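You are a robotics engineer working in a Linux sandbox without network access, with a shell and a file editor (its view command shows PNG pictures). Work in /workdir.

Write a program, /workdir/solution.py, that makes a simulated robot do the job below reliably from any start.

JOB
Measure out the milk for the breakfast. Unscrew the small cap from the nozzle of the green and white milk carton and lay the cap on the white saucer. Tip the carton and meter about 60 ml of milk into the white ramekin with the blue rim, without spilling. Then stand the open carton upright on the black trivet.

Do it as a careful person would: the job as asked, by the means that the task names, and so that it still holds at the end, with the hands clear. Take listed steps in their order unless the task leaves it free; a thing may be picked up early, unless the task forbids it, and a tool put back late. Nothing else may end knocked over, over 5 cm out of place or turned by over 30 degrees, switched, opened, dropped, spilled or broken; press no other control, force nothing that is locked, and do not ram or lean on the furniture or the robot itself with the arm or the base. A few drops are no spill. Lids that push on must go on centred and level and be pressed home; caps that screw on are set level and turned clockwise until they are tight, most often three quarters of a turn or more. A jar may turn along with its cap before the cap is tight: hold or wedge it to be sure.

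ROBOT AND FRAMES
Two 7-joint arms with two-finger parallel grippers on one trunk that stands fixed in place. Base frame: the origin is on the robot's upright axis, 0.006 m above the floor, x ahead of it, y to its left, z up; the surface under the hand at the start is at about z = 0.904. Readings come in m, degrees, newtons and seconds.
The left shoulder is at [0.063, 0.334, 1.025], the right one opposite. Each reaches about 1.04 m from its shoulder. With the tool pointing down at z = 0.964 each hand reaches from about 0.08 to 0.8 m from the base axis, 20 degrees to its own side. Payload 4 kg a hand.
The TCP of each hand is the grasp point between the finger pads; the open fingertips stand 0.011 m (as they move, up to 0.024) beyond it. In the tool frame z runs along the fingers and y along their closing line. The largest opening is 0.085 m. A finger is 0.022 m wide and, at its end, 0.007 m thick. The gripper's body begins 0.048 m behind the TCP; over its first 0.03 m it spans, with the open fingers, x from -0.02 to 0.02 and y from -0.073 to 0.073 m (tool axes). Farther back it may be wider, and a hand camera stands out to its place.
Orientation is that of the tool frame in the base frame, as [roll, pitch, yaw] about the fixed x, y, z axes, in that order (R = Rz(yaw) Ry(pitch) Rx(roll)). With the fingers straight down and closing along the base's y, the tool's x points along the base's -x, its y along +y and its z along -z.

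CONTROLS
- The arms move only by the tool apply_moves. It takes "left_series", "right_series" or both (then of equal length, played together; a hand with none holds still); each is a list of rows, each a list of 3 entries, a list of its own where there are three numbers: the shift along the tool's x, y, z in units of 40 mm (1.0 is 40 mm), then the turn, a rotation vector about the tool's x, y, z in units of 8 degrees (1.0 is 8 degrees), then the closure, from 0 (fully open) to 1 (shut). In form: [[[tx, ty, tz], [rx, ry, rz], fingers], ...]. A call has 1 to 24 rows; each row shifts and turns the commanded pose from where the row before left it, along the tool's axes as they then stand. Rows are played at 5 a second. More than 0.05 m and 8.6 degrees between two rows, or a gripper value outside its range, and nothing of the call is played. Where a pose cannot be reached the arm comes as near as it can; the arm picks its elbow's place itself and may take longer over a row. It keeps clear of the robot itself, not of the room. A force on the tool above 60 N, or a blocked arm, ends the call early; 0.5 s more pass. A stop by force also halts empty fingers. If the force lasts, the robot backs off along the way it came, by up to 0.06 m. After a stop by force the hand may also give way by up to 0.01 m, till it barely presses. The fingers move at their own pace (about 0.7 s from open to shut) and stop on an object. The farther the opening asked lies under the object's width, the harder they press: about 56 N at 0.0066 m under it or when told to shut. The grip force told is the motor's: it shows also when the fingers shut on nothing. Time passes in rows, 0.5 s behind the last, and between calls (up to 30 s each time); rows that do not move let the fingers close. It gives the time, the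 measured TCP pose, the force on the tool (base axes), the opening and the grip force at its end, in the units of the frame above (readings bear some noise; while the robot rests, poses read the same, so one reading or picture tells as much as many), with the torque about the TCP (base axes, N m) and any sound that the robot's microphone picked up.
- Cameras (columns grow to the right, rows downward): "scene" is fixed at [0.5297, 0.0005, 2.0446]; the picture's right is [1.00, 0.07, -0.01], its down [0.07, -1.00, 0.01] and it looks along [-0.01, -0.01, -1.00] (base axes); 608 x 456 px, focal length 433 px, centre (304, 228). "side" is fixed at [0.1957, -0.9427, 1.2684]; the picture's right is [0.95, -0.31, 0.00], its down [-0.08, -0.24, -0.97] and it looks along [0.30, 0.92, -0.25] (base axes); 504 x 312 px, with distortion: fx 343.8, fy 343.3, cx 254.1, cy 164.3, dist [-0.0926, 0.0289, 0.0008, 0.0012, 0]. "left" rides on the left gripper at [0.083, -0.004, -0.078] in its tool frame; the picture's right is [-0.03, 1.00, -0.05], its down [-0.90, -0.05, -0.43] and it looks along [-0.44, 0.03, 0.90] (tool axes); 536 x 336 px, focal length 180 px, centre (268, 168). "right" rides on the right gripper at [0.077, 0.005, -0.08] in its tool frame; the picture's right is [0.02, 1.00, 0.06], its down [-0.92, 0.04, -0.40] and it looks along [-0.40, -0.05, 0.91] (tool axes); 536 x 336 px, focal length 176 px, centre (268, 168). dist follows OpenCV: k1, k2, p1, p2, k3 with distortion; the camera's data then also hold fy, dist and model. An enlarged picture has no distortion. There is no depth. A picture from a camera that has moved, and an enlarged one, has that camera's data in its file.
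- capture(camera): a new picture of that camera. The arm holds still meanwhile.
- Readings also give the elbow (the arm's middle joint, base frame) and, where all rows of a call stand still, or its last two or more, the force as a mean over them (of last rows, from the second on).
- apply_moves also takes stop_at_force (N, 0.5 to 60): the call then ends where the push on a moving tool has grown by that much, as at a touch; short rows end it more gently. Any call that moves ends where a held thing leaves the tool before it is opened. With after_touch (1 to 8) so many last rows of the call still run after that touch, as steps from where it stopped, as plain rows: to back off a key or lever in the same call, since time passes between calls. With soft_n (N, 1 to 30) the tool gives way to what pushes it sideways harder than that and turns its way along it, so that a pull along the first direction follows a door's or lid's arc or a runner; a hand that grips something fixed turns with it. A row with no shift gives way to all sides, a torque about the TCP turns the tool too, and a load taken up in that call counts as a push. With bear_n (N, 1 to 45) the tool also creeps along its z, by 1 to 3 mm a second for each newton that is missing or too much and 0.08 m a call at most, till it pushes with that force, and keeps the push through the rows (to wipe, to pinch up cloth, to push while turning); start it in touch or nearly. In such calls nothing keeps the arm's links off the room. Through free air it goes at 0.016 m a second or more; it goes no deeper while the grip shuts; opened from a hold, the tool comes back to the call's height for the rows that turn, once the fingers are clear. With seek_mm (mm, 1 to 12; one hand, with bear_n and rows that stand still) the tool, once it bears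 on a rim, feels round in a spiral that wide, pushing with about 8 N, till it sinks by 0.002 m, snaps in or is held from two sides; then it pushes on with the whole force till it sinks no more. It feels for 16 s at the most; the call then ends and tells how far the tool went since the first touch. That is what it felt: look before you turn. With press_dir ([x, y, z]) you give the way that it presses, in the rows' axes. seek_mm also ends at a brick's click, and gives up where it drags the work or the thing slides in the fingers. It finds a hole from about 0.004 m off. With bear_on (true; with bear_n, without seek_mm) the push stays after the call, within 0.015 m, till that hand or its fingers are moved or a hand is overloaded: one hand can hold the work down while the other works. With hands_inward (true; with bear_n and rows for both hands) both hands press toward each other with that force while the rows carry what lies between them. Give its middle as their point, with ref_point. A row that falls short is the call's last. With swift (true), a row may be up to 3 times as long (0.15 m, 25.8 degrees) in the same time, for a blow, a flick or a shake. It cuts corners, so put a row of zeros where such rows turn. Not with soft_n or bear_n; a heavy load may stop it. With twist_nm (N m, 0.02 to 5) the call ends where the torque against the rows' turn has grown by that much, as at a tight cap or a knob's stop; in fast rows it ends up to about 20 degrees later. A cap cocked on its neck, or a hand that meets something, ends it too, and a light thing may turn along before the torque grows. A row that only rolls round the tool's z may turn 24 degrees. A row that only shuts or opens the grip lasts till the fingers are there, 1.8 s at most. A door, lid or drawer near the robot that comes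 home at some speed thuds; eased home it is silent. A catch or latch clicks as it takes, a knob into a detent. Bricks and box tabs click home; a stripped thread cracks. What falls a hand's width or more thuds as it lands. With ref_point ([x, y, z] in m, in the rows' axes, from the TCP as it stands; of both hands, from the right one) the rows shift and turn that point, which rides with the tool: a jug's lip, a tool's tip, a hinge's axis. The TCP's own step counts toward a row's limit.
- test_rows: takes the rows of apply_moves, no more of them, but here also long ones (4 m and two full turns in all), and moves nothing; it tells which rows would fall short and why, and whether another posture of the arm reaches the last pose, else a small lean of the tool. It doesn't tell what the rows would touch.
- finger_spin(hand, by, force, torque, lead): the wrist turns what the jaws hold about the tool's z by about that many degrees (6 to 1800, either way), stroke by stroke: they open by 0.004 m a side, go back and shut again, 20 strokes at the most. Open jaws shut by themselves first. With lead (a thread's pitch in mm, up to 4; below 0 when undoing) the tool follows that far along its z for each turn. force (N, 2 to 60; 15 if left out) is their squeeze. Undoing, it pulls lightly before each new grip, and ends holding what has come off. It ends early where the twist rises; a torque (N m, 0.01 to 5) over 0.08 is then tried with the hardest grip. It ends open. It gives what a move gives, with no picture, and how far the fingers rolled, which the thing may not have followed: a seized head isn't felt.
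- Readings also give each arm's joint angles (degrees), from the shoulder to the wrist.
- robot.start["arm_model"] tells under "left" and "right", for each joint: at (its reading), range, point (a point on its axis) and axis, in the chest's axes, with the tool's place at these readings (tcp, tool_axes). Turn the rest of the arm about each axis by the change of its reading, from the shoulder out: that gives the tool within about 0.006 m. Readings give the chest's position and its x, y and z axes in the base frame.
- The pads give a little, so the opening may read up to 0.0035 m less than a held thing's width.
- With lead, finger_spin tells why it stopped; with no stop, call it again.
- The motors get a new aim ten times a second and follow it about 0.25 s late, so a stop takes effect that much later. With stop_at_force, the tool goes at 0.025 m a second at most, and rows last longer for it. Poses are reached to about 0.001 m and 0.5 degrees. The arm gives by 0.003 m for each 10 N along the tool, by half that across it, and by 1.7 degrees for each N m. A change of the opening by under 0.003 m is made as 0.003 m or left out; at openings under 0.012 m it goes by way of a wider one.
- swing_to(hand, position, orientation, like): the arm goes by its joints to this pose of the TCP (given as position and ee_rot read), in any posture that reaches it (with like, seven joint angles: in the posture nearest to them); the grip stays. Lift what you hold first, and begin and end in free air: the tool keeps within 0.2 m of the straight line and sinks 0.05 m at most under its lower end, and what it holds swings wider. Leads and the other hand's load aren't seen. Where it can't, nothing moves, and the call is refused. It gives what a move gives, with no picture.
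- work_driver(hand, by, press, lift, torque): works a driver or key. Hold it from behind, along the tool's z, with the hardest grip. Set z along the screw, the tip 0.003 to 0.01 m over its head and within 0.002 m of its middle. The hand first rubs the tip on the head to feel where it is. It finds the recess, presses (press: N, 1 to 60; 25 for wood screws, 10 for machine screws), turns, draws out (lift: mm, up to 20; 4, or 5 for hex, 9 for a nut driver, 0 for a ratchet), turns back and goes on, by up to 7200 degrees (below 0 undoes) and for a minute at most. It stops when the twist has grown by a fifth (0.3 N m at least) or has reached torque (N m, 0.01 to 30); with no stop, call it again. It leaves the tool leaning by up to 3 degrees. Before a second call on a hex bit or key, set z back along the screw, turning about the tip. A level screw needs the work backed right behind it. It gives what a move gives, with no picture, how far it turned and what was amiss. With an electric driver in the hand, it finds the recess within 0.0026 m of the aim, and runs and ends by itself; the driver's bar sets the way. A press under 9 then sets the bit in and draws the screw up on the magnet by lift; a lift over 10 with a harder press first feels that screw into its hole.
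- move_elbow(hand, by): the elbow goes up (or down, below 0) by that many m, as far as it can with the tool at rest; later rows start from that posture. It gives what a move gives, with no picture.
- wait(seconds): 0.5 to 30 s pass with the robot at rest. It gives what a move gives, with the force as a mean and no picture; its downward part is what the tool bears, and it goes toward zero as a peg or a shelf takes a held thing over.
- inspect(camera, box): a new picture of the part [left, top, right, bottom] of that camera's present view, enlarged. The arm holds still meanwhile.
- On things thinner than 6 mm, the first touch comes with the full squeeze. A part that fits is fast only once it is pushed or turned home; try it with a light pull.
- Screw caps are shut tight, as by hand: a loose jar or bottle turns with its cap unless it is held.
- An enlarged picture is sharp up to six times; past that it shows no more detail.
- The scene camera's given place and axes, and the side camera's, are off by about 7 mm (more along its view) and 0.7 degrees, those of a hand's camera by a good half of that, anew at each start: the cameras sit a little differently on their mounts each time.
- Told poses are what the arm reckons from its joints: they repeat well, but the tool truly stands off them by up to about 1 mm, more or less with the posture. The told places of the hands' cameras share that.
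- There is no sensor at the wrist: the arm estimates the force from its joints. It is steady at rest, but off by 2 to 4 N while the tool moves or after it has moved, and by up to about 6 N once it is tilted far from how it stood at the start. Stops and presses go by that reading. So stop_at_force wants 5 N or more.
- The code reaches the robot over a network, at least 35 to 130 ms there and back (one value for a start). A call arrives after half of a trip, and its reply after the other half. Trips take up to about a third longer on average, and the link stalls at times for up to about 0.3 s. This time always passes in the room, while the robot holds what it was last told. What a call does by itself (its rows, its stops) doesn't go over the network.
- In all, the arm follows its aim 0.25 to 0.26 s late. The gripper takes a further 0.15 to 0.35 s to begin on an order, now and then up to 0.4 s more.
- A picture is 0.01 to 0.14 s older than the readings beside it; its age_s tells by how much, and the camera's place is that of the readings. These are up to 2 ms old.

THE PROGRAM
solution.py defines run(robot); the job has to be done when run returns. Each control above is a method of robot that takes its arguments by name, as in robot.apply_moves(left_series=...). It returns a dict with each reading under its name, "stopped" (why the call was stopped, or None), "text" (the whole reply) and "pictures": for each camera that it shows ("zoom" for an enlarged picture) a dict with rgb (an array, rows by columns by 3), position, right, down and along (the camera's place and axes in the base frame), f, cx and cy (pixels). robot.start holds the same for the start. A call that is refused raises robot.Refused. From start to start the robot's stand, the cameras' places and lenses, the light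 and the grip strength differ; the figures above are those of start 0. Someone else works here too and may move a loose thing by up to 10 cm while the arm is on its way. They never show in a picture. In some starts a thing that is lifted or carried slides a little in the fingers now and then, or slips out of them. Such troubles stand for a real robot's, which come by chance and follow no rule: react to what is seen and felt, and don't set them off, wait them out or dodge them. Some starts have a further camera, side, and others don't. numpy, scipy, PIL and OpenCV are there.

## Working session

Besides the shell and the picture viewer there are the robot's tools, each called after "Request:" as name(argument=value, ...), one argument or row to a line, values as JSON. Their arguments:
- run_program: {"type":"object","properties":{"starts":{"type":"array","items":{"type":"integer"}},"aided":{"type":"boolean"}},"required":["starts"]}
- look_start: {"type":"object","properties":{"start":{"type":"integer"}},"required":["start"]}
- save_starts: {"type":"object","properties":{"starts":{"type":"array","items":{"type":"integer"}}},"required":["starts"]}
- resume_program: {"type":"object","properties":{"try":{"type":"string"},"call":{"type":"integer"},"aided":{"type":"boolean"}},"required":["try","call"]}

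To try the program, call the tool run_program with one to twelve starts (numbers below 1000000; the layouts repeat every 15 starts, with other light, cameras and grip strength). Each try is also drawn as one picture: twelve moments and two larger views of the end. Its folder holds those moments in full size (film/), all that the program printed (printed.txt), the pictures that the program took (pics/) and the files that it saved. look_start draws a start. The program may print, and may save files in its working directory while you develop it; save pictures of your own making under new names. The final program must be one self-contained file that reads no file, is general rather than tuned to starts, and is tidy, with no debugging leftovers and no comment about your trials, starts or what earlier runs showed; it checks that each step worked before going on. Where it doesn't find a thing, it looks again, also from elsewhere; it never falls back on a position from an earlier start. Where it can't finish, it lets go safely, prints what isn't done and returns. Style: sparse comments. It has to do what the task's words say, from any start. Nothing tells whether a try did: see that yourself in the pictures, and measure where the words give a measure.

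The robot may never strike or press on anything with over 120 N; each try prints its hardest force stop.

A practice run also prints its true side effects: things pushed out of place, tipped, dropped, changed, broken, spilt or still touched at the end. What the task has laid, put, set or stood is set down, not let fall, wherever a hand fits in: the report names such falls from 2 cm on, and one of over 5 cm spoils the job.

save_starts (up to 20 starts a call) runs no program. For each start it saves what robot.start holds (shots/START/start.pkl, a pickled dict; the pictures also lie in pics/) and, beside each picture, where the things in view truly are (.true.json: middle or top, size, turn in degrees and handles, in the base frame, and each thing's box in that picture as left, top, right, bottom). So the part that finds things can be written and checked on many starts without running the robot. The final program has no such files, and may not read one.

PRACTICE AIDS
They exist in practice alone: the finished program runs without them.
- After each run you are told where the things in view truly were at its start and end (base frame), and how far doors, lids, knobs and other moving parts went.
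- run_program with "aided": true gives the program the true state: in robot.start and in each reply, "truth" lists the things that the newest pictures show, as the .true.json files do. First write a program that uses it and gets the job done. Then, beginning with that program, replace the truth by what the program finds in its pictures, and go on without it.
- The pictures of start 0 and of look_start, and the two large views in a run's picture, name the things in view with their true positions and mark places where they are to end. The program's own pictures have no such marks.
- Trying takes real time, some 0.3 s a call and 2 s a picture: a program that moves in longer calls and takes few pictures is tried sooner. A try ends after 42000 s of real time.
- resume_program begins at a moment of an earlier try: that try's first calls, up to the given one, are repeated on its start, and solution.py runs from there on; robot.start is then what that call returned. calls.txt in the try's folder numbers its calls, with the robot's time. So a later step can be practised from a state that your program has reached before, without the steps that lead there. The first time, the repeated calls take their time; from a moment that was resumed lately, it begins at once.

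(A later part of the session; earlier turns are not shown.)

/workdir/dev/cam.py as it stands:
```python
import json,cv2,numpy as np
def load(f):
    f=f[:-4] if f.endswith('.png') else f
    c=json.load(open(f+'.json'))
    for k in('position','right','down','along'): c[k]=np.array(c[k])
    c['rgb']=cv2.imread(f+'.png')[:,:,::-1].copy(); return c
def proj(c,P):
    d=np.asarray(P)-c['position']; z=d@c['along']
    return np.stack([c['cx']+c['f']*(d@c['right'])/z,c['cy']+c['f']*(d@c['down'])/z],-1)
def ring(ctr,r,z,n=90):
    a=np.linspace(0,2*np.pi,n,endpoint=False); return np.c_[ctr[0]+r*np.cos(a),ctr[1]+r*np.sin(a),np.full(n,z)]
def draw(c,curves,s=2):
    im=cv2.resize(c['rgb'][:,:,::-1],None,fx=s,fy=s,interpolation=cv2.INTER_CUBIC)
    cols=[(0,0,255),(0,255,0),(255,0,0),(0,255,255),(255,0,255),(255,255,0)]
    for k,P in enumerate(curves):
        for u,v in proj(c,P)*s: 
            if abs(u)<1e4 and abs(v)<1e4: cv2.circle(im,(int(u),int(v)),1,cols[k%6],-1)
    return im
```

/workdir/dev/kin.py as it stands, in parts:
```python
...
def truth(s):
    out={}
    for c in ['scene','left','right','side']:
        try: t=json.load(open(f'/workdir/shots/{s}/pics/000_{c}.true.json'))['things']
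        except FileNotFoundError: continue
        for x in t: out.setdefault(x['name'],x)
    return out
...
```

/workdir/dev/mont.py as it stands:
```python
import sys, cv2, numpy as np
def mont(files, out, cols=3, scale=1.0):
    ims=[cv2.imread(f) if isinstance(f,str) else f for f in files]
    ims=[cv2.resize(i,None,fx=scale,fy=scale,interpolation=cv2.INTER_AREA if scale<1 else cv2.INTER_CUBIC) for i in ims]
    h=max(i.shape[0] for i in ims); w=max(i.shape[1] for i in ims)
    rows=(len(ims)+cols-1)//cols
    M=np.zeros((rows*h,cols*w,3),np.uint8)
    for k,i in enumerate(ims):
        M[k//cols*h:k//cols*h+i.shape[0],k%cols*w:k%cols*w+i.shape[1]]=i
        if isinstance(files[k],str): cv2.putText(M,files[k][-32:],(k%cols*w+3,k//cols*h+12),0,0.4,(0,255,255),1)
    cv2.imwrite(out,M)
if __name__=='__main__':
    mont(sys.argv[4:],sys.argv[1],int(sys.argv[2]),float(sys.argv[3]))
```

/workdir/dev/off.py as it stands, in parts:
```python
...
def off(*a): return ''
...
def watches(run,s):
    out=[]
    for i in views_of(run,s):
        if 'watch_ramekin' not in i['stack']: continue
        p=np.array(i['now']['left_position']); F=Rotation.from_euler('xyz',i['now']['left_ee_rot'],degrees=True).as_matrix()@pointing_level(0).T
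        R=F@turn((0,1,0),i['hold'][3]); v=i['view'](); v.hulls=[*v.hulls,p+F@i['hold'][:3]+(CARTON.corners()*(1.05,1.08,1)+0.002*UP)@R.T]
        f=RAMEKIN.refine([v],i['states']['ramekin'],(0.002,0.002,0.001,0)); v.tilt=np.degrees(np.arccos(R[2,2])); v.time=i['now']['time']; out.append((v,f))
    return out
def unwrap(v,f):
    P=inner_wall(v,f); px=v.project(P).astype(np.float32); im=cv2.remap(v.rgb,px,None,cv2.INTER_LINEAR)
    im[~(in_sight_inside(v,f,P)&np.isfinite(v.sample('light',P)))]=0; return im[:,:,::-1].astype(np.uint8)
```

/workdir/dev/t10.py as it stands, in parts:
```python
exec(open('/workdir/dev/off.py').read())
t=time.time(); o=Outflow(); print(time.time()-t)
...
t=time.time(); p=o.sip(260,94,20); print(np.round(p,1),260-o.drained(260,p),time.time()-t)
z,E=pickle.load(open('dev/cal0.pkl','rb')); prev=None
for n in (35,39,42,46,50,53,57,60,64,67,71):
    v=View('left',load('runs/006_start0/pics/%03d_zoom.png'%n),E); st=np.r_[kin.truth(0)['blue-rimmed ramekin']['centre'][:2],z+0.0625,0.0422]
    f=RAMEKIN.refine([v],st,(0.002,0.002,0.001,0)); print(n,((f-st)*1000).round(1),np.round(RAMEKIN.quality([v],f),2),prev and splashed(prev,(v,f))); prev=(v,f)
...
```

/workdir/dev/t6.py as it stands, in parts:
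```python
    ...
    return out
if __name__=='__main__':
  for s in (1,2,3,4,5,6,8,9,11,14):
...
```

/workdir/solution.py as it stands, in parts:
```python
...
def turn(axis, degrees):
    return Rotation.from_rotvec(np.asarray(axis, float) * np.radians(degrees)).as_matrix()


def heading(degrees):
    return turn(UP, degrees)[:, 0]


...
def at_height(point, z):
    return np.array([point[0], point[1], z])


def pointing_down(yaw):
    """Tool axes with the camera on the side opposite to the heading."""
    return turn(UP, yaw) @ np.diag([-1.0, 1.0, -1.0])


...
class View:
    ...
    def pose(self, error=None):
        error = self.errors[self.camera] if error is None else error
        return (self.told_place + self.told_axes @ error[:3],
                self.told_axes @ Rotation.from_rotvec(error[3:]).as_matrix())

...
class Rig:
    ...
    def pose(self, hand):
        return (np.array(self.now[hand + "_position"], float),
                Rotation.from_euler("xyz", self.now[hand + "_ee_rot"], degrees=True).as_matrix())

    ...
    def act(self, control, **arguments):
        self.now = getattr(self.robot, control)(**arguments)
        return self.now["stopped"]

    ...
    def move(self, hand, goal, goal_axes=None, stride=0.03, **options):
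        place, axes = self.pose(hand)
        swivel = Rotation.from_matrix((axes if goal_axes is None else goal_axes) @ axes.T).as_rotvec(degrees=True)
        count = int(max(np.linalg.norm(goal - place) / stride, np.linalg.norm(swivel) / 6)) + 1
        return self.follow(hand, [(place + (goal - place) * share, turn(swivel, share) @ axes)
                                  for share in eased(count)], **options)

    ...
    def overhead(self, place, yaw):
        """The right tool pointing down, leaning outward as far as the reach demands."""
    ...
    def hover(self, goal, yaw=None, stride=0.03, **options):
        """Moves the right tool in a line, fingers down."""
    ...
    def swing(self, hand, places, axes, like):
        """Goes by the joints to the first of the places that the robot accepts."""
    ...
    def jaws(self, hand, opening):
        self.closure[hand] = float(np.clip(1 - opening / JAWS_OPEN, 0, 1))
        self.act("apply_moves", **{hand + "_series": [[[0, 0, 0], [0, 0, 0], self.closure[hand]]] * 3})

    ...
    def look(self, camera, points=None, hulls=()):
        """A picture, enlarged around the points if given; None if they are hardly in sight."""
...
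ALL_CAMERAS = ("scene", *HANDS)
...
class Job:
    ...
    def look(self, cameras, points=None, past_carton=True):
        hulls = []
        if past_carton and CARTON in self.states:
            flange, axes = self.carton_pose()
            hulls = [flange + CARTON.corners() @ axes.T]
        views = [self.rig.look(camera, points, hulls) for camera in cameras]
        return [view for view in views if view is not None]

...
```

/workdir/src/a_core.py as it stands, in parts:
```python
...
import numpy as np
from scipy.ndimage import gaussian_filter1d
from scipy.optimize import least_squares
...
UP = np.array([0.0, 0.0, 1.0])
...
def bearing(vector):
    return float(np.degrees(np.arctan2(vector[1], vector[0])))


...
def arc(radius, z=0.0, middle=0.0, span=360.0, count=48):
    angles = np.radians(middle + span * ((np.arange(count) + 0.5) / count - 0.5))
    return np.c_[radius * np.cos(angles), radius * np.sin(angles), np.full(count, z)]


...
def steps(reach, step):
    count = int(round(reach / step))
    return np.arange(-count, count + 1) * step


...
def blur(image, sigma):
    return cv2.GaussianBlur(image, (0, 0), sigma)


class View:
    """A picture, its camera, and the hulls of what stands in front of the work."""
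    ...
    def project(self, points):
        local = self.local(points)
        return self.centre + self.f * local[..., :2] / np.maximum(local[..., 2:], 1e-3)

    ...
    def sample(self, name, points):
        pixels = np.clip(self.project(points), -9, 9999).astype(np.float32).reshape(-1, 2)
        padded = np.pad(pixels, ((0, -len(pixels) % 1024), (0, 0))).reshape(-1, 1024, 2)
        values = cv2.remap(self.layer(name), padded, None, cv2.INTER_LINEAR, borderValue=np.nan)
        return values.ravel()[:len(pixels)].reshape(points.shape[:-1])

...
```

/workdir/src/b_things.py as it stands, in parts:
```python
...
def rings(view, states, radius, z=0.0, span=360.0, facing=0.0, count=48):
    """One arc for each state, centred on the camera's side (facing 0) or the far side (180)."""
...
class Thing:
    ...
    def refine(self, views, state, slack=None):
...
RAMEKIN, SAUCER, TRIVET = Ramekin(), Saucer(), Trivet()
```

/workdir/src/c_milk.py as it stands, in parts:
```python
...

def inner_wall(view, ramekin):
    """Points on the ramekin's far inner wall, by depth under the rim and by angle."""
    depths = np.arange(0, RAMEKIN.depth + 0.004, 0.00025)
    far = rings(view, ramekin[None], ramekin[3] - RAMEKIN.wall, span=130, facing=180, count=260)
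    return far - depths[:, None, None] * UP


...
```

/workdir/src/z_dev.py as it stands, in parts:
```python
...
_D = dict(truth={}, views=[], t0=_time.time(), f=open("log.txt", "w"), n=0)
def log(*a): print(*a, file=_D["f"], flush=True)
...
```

View /workdir/dev/o.png

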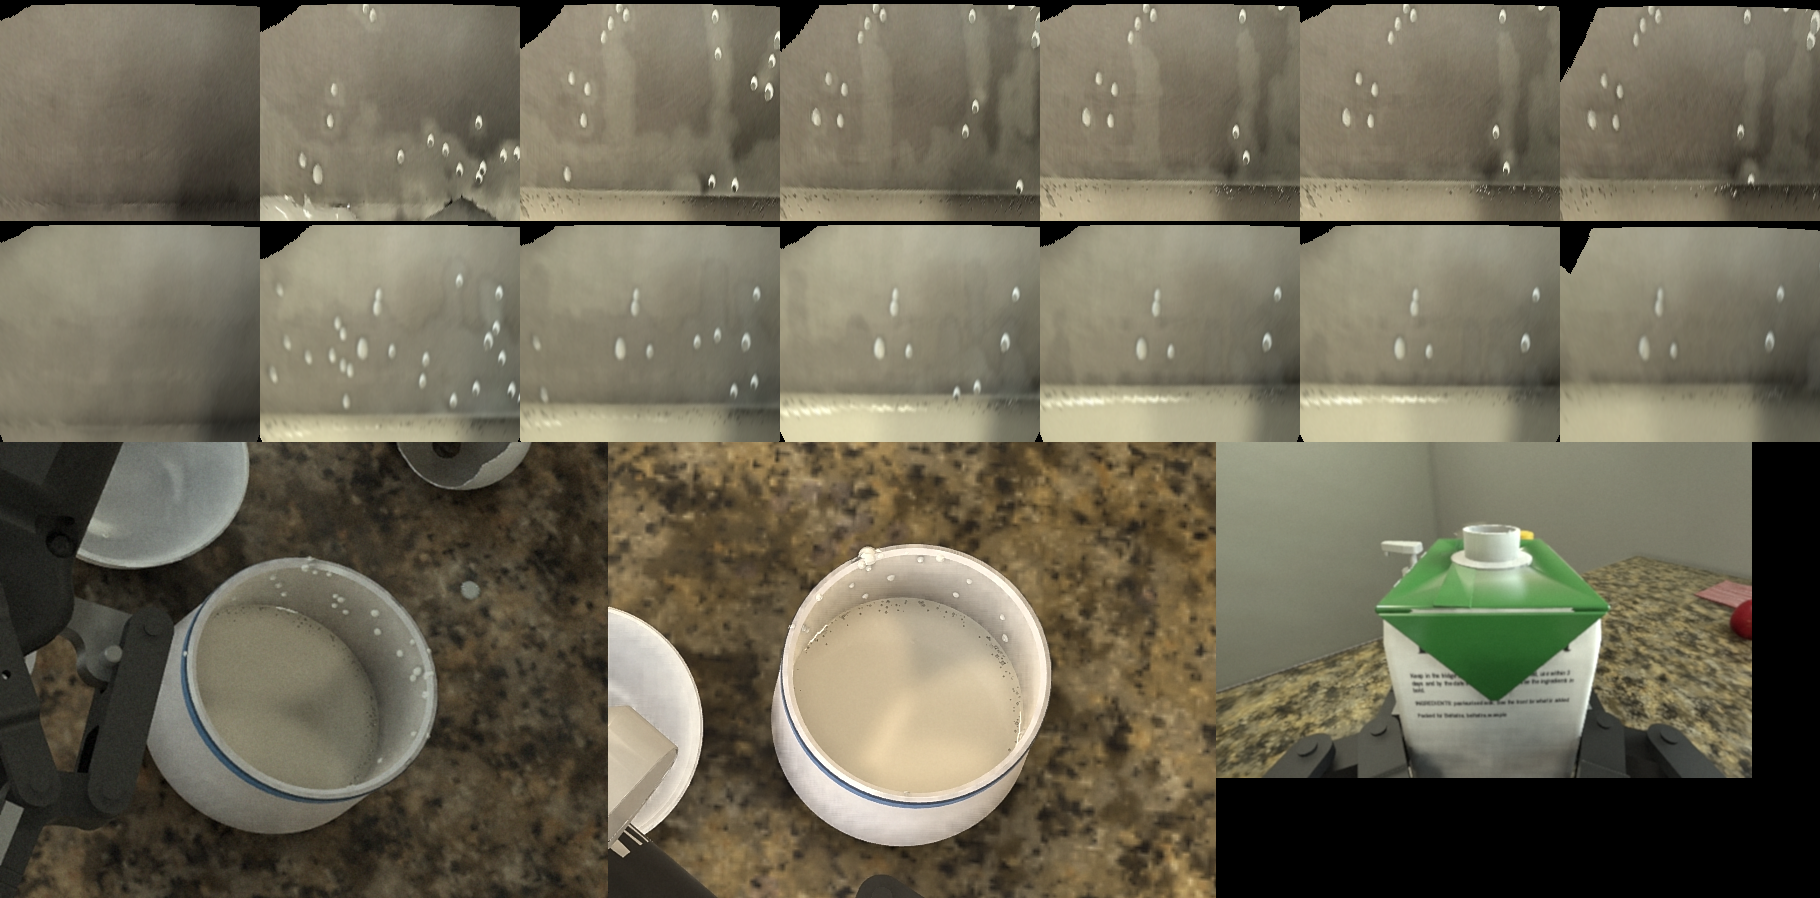

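```bash
cd /workdir && python3 - <<'E'
s=open('src/c_milk.py').read()
s=s[:s.index("def inner_wall")]+'''class Wall:
    """The ramekin's far inner wall, unrolled: rows go down from the rim, columns go round."""
    row = 0.00025

    def __init__(self, view, ramekin, facing):
        self.radius = ramekin[3] - RAMEKIN.wall
        self.depths = np.arange(0.003, RAMEKIN.depth + 0.005, self.row)
        points = ramekin[:3] + arc(self.radius, 0, facing, 130, 260) - self.depths[:, None, None] * UP
        rays = view.place - points
        at_rim = points + rays * (self.depths[:, None, None] / rays[..., 2:])
        in_sight = np.linalg.norm(at_rim - ramekin[:3], axis=-1) < self.radius - 0.002
        self.light, self.blue = (np.where(in_sight, view.sample(name, points), np.nan) for name in ("light", "blue"))

    def splashed_since(self, earlier):
        """Whether a stream or drops show that were not there before."""
        valid = np.isfinite(self.light + earlier.light)
        change, weight = np.where(valid, self.light - earlier.light, 0).astype(np.float32), valid.astype(np.float32)
        fine, broad = (blur(change, sigma) / (blur(weight, sigma) + 1e-6) for sigma in (2, 10))
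        return np.mean((fine - broad)[valid] > 0.08)

    def milk_line(self):
        """The depth of the clearest level line with lighter and creamier below it, and how clear it is."""
        def rise(image, rows):
            kernel = np.r_[-np.ones(rows), 0, np.ones(rows)][:, None] / rows
            return correlate(image, kernel, mode="nearest")

        step = rise(self.light, 4) - rise(self.blue, 8)
        columns = np.arange(step.shape[1])
        profiles = []
        for slant in steps(4, 1):
            rows = np.arange(len(step))[:, None] + np.round(np.linspace(-slant, slant, len(columns))).astype(int)
            lines = step[np.clip(rows, 0, len(step) - 1), columns]
            profiles.append(np.where(np.isfinite(lines).mean(1) > 0.3, np.nanmedian(lines, 1), 0))
        profile = np.max(profiles, 0)
        return self.depths[profile.argmax()], profile.max(), profile
'''
open('src/c_milk.py','w').write(s)
s=open('src/a_core.py').read().replace("import gaussian_filter1d","import correlate"); open('src/a_core.py','w').write(s)
E
cat > dev/t11.py <<'E'
exec(open('/workdir/dev/off.py').read())
def rep(W,lab):
    fac=bearing(W[0][1][:3]-W[len(W)//2][0].place); prev=None; o=[]
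    for v,f in W:
        w=Wall(v,f,fac); d,c,p=w.milk_line(); second=p[abs(w.depths-d)>0.0025].max()
        o.append('%d:%.1f/%d/%d/%s'%(round(getattr(v,'tilt',0)),d*1000,c*100,second*100,prev and round(w.splashed_since(prev)*1000))); prev=w
    print(lab,*o)
if __name__=='__main__':
  for s in (6,9,7,8,14): rep(watches(11,s),s)
  z,E=pickle.load(open('dev/cal0.pkl','rb')); W=[]
  for n in (35,42,50,57,60,64,67,71,76):
    v=View('left',load('runs/006_start0/pics/%03d_zoom.png'%n),E); st=np.r_[kin.truth(0)['blue-rimmed ramekin']['centre'][:2],z+0.0625,0.0422]
    W.append((v,RAMEKIN.refine([v],st,(0.002,0.002,0.001,0))))
  rep(W,0)
E
python3 dev/t11.py
```

```text
6 61:54.3/3/3/None 68:51.3/4/4/3 72:53.5/5/4/0 75:53.5/5/3/0 77:53.3/4/3/1 79:53.3/5/4/0 80:53.5/6/4/2 82:51.0/5/4/0 83:50.8/5/5/0 85:53.3/5/4/0 86:53.0/6/4/1 88:51.3/6/5/1 89:51.3/7/5/1 90:51.3/5/5/0 91:53.0/6/4/34 88:51.0/8/3/71 88:48.5/15/8/51 88:47.3/17/7/47 88:47.5/17/7/10 89:47.3/20/7/32 89:47.3/20/7/3 90:44.8/20/7/45 90:45.0/21/6/4 70:44.8/14/6/10
9 61:54.3/3/2/None 68:53.5/3/3/0 72:54.0/3/3/0 75:51.8/3/3/0 77:54.0/3/3/0 79:51.3/4/4/0 81:51.3/4/4/0 82:51.5/5/4/0 83:51.3/5/4/0 85:51.3/5/4/0 86:51.3/5/4/0 88:51.0/5/3/0 89:51.0/6/4/0 90:51.5/5/3/0 92:51.0/6/4/0 93:51.3/7/3/24 89:48.3/18/9/80 89:48.3/19/9/28 90:45.8/22/8/52 90:45.8/22/8/9 91:43.3/22/11/51 91:43.3/23/11/0 91:41.0/24/13/49 91:41.3/24/12/1 70:40.8/16/6/9
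7 61:54.8/4/3/None 68:53.5/5/3/1 72:51.3/5/5/0 75:54.0/6/4/1 77:51.0/5/5/1 79:51.3/5/5/1 81:53.0/6/4/0 82:53.8/6/5/0 78:53.5/5/5/0 78:54.0/5/4/0 79:54.0/5/4/2 79:54.0/5/4/0 79:51.3/5/4/1 79:51.8/5/5/0 80:53.8/6/5/0 80:53.5/5/5/0 70:54.0/5/4/1
8 61:54.8/4/3/None 68:55.0/4/3/0 72:54.0/4/4/1 75:53.8/5/3/0 78:51.0/6/5/0 79:51.0/5/5/0 75:53.8/4/4/1 75:54.0/4/4/0 75:54.3/4/4/1 75:54.0/5/4/0 77:51.3/5/4/0 77:51.0/5/4/0 77:51.3/5/4/0 77:54.3/5/4/0 70:54.3/4/3/2
14 61:54.3/4/3/None 68:54.3/5/3/2 72:54.3/5/5/0 75:51.3/5/5/1 77:51.3/6/5/0 79:53.3/6/5/0 75:51.3/5/5/0 75:53.5/5/4/0 75:54.0/5/5/0 75:53.0/5/3/0 76:51.3/6/5/0 76:51.3/6/5/0 77:51.0/6/5/0 77:51.3/6/5/0 70:54.0/5/4/1
0 0:55.0/1/1/None 0:54.3/2/2/0 0:51.3/3/2/0 0:51.3/3/3/0 0:51.5/3/2/0 0:51.5/3/2/0 0:52.3/3/2/35 0:49.3/10/2/116 0:43.5/6/3/137
```

```bash
cd /workdir && python3 - <<'E'
exec(open('/workdir/dev/off.py').read())
ims=[]
for s in (6,9):
    W=watches(11,s)
    for k in (-11,-6,-4,-2):
        u=unwrap(*W[k])[150:220,40:200].astype(np.float32); u=np.clip((u-u.mean())*2.2+128,0,255).astype(np.uint8)
        u=cv2.resize(u,None,fx=2.5,fy=4,interpolation=cv2.INTER_CUBIC)
        for d in range(38,55): cv2.putText(u,'-%d'%d,(0,int((d*4-150+.5)*4)+4),0,0.35,(0,0,255),1)
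        ims.append(u)
mont(ims,'dev/o.png',4,1)
E
```

```text
Traceback (most recent call last):
  File "<stdin>", line 6, in <module>
  File "<string>", line 33, in unwrap
NameError: name 'inner_wall' is not defined
```

View /workdir/dev/o.png

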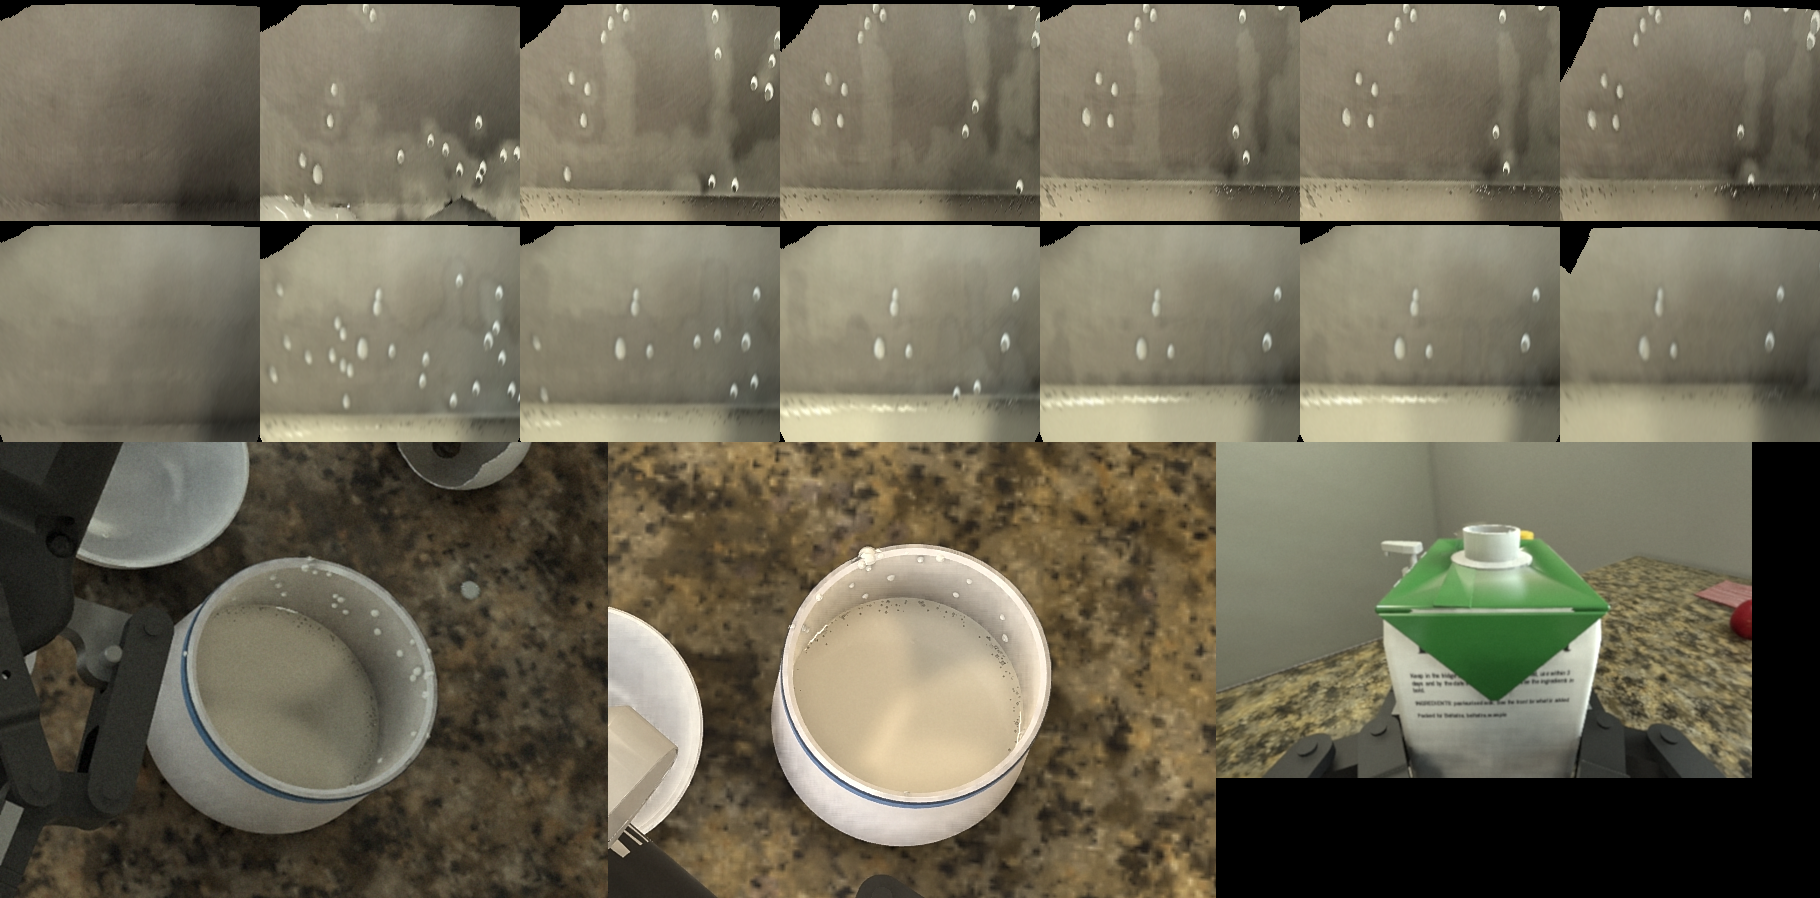

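```bash
cd /workdir && python3 - <<'E'
s=open('dev/off.py').read()
s=s[:s.index("def unwrap")]+'''def unwrap(v,f):
    P=rings(v,f[None],f[3]-RAMEKIN.wall,span=130,facing=180,count=260)-np.arange(0,0.056,0.00025)[:,None,None]*UP
    return cv2.remap(v.rgb,v.project(P).astype(np.float32),None,cv2.INTER_LINEAR)[:,:,::-1].astype(np.uint8)
'''
open('dev/off.py','w').write(s)
exec(s)
ims=[]
for s in (6,9):
    W=watches(11,s)
    for k in (-11,-6,-4,-2):
        u=unwrap(*W[k])[150:220,40:200].astype(np.float32); u=np.clip((u-u.mean())*2.2+128,0,255).astype(np.uint8)
        u=cv2.resize(u,None,fx=2.5,fy=4,interpolation=cv2.INTER_CUBIC)
        for d in range(38,55): cv2.putText(u,'-%d'%d,(0,int((d*4-150+.5)*4)+4),0,0.35,(0,0,255),1)
        ims.append(u); print(W[k][1])
mont(ims,'dev/o.png',4,1)
E
```

```text
[0.5851 0.2499 0.9705 0.0422]
[0.5852 0.2505 0.9704 0.0422]
[0.5852 0.2504 0.9704 0.0422]
[0.5853 0.2504 0.9705 0.0422]
[0.6578 0.2744 0.9702 0.0422]
[0.6578 0.2748 0.97   0.0422]
[0.6581 0.2749 0.9699 0.0422]
[0.658  0.2752 0.9699 0.0422]
```

View /workdir/dev/o.png

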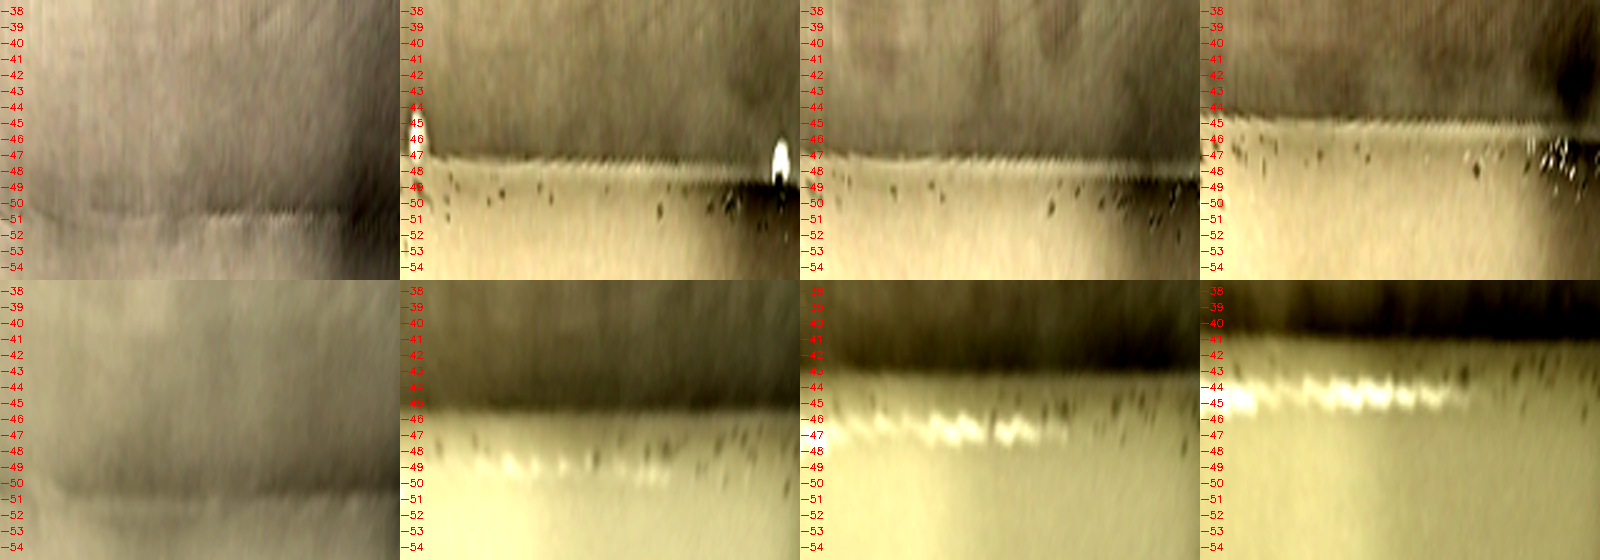

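```bash
cd /workdir && cat > dev/weigh.py <<'E'


def weigh(job):
    rig = job.rig; T = _D["truth"]
    job.look(ALL_CAMERAS)
    r = T["blue-rimmed ramekin"]; z0 = r["foot_top_z"][0]; c = np.array(r["centre"])
    az = bearing(c - rig.shoulder["right"]); yaw = az - 180
    grip = at_height(c + 0.0403 * heading(az - 90), z0 + 0.058)
    rig.jaws("right", 0.025)
    rig.hover(at_height(rig.pose("right")[0], z0 + 0.29))
    rig.hover(at_height(grip, z0 + 0.27), yaw)
    axes = rig.overhead(at_height(grip, z0 + 0.27), yaw)
    rig.move("right", grip + 0.05 * UP, axes); rig.move("right", grip, axes, stride=0.01)
    rig.jaws("right", 0.0); rig.jaws("right", 0.0)
    rig.move("right", at_height(grip, z0 + 0.285), axes, stride=0.02)
    s = T["kitchen scale"]; sc = np.array(s["centre"]); log("scale", s)
    sc = sc + 0.02 * heading(s["yaw"] + 180)
    R = turn(UP, bearing(sc - rig.shoulder["right"]) - az); goal = sc + R @ (grip - c)
    rig.move("right", at_height((0.7, -0.35), z0 + 0.285), turn(UP, -az) @ axes, stride=0.025)
    rig.move("right", at_height(goal, z0 + 0.285), R @ axes, stride=0.025)
    rig.move("right", at_height(goal, z0 + 0.09), R @ axes, stride=0.025)
    rig.move("right", at_height(goal, z0 + 0.072), R @ axes, stride=0.002, stop_at_force=6)
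    rig.jaws("right", 0.025); rig.move("right", at_height(goal, z0 + 0.2), R @ axes)
    rig.hover(at_height(sc, z0 + 0.22), s["yaw"] - 180); rig.act("wait", seconds=1.5)
    rig.look("right")
E
cat src/[a-y]_*.py dev/weigh.py > solution.py; cat >> solution.py <<'E'
def run(robot):
    job = Job(robot); rig = job.rig
    rig.move("left", np.array([0.35, 0.6, 1.3]))
    rig.swing("right", [(0.35, -0.62, 1.22)], pointing_down(-250), [-20, 18, -10, 60, 5, 105, -60])
    weigh(job)
E
cat src/z_dev.py >> solution.py; python3 -m py_compile solution.py
```

```text
(no output)
```

Request:
run_program(
  starts=[1,10],
  aided=true,
)

```text
start 1: the program ran to its end; ended at 58 s after 24 calls; force stops 0; side effects: none; picture: runs/012_start1/film.png
truly, at the start (base frame, m): shelf stable milk carton middle [0.509, -0.207, 0.999], turned -5.0 degrees; blue-rimmed ramekin middle [0.631, 0.162, 0.936], turned 3.0 degrees; trivet middle [0.717, -0.096, 0.913], turned -23.0 degrees; sifter lid middle [0.372, 0.162, 0.955], turned 49.0 degrees; breakfast bowl middle [0.364, -0.02, 0.939], turned -5.0 degrees; lid middle [0.509, -0.207, 1.091], turned -5.0 degrees; cinnamon shaker middle [0.372, 0.162, 0.928], turned 49.0 degrees; quarter-cup measure middle [0.493, 0.042, 0.917], turned 139.0 degrees; small plastic cup middle [0.531, 0.084, 0.923], turned -5.0 degrees; half-cup measure middle [0.499, 0.166, 0.921], turned -148.0 degrees; kitchen scale middle [0.326, -0.849, 0.914], turned -71.0 degrees; spoon middle [0.389, -0.182, 0.913], turned 52.0 degrees; glass measuring jug middle [0.36, 0.318, 0.952], turned 38.0 degrees; saucer middle [0.429, -0.361, 0.915], turned -3.0 degrees; kitchen scale tare button middle [0.262, -0.929, 0.924], slid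 to -0.0 (shut 0.0, open 0.002); apple middle [0.602, -0.654, 0.937], turned 69.0 degrees
truly, at the end (base frame, m): shelf stable milk carton middle [0.509, -0.207, 0.999], turned -5.0 degrees; blue-rimmed ramekin middle [0.668, 0.207, 0.936], turned 2.0 degrees; trivet middle [0.717, -0.096, 0.913], turned -23.0 degrees; kitchen scale middle [0.326, -0.849, 0.914], turned -71.0 degrees; kitchen scale tare button middle [0.262, -0.929, 0.924], slid to -0.0 (shut 0.0, open 0.002); glass measuring jug middle [0.36, 0.318, 0.952], turned 38.0 degrees; pot holder middle [0.584, -0.834, 0.908], its own corners [[0.669, -0.949, 0.909], [0.707, -0.765, 0.908], [0.503, -0.723, 0.908], [0.466, -0.907, 0.909]], 100% lying open; apple middle [0.602, -0.654, 0.937], turned 69.0 degrees; sifter lid middle [0.372, 0.162, 0.955], turned 49.0 degrees; eggshell middle [0.517, 0.317, 0.926], turned -6.0 degrees; canister lid middle [0.633, 0.502, 1.04], turned -41.0 degrees; eggshell middle [0.533, 0.277, 0.918], turned 39.0 degrees; cinnamon shaker middle [0.372, 0.162, 0.928], turned 49.0 degrees; half-cup measure middle [0.499, 0.165, 0.921], turned -148.0 degrees; oats canister middle [0.633, 0.502, 0.964], turned -41.0 degrees
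truly, parts that move: kitchen scale tare button slides from 0 (shut) to 2 (open) mm: -0 at the start, -0 to -0 on the way, -0 at the end
real 72 s, 4 pictures

start 10: the program ran to its end; ended at 58 s after 24 calls; force stops 0; side effects: ramekin was pushed out of place; picture: runs/012_start10/film.png
truly, at the start (base frame, m): shelf stable milk carton middle [0.535, -0.288, 0.996], turned -7.0 degrees; blue-rimmed ramekin middle [0.665, 0.064, 0.933], turned 12.0 degrees; trivet middle [0.431, -0.456, 0.911], turned -6.0 degrees; lid middle [0.535, -0.288, 1.088], turned -7.0 degrees; sifter lid middle [0.367, 0.078, 0.952], turned 33.0 degrees; breakfast bowl middle [0.396, -0.095, 0.936], turned -7.0 degrees; quarter-cup measure middle [0.527, -0.038, 0.914], turned 137.0 degrees; cinnamon shaker middle [0.367, 0.078, 0.926], turned 33.0 degrees; half-cup measure middle [0.538, 0.085, 0.919], turned -150.0 degrees; small plastic cup middle [0.598, 0.0, 0.921], turned 28.0 degrees; spoon middle [0.427, -0.229, 0.91], turned 26.0 degrees; eggshell middle [0.495, 0.16, 0.916], turned -49.0 degrees; dish soap pump middle [0.69, -0.359, 1.061], slid to -0.0 (shut 0.0, open 0.013); eggshell middle [0.561, 0.236, 0.923], turned -8.0 degrees; glass measuring jug middle [0.441, 0.332, 0.95], turned 3.0 degrees; canister lid middle [0.659, 0.326, 1.037], turned -38.0 degrees
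truly, at the end (base frame, m): shelf stable milk carton middle [0.535, -0.288, 0.996], turned -7.0 degrees; blue-rimmed ramekin middle [0.312, -0.822, 0.951], turned -92.0 degrees; trivet middle [0.431, -0.456, 0.911], turned -6.0 degrees; kitchen scale middle [0.323, -0.834, 0.911], turned -56.0 degrees; kitchen scale tare button middle [0.282, -0.927, 0.921], slid to -0.0 (shut 0.0, open 0.002); glass measuring jug middle [0.441, 0.332, 0.95], turned 3.0 degrees; apple middle [0.584, -0.725, 0.937], turned 26.0 degrees; pot holder middle [0.587, -0.916, 0.905], its own corners [[0.668, -1.035, 0.906], [0.712, -0.852, 0.905], [0.511, -0.803, 0.906], [0.466, -0.985, 0.906]], 100% lying open; canister lid middle [0.659, 0.326, 1.037], turned -38.0 degrees; eggshell middle [0.561, 0.236, 0.923], turned -8.0 degrees; oats canister middle [0.659, 0.326, 0.961], turned -38.0 degrees; eggshell middle [0.495, 0.16, 0.916], turned -49.0 degrees
truly, parts that move: dish soap pump slides from 0 (shut) to 13 (open) mm: -0 at the start, -0 to -0 on the way, -0 at the end; cane syrup bottle flip lid turns from 0 (shut) to 150 (open) degrees: -0 at the start, -0 to -0 on the way, -0 at the end; kitchen scale tare button slides from 0 (shut) to 2 (open) mm: -0 at the start, -0 to -0 on the way, -0 at the end
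real 79 s, 4 pictures
```

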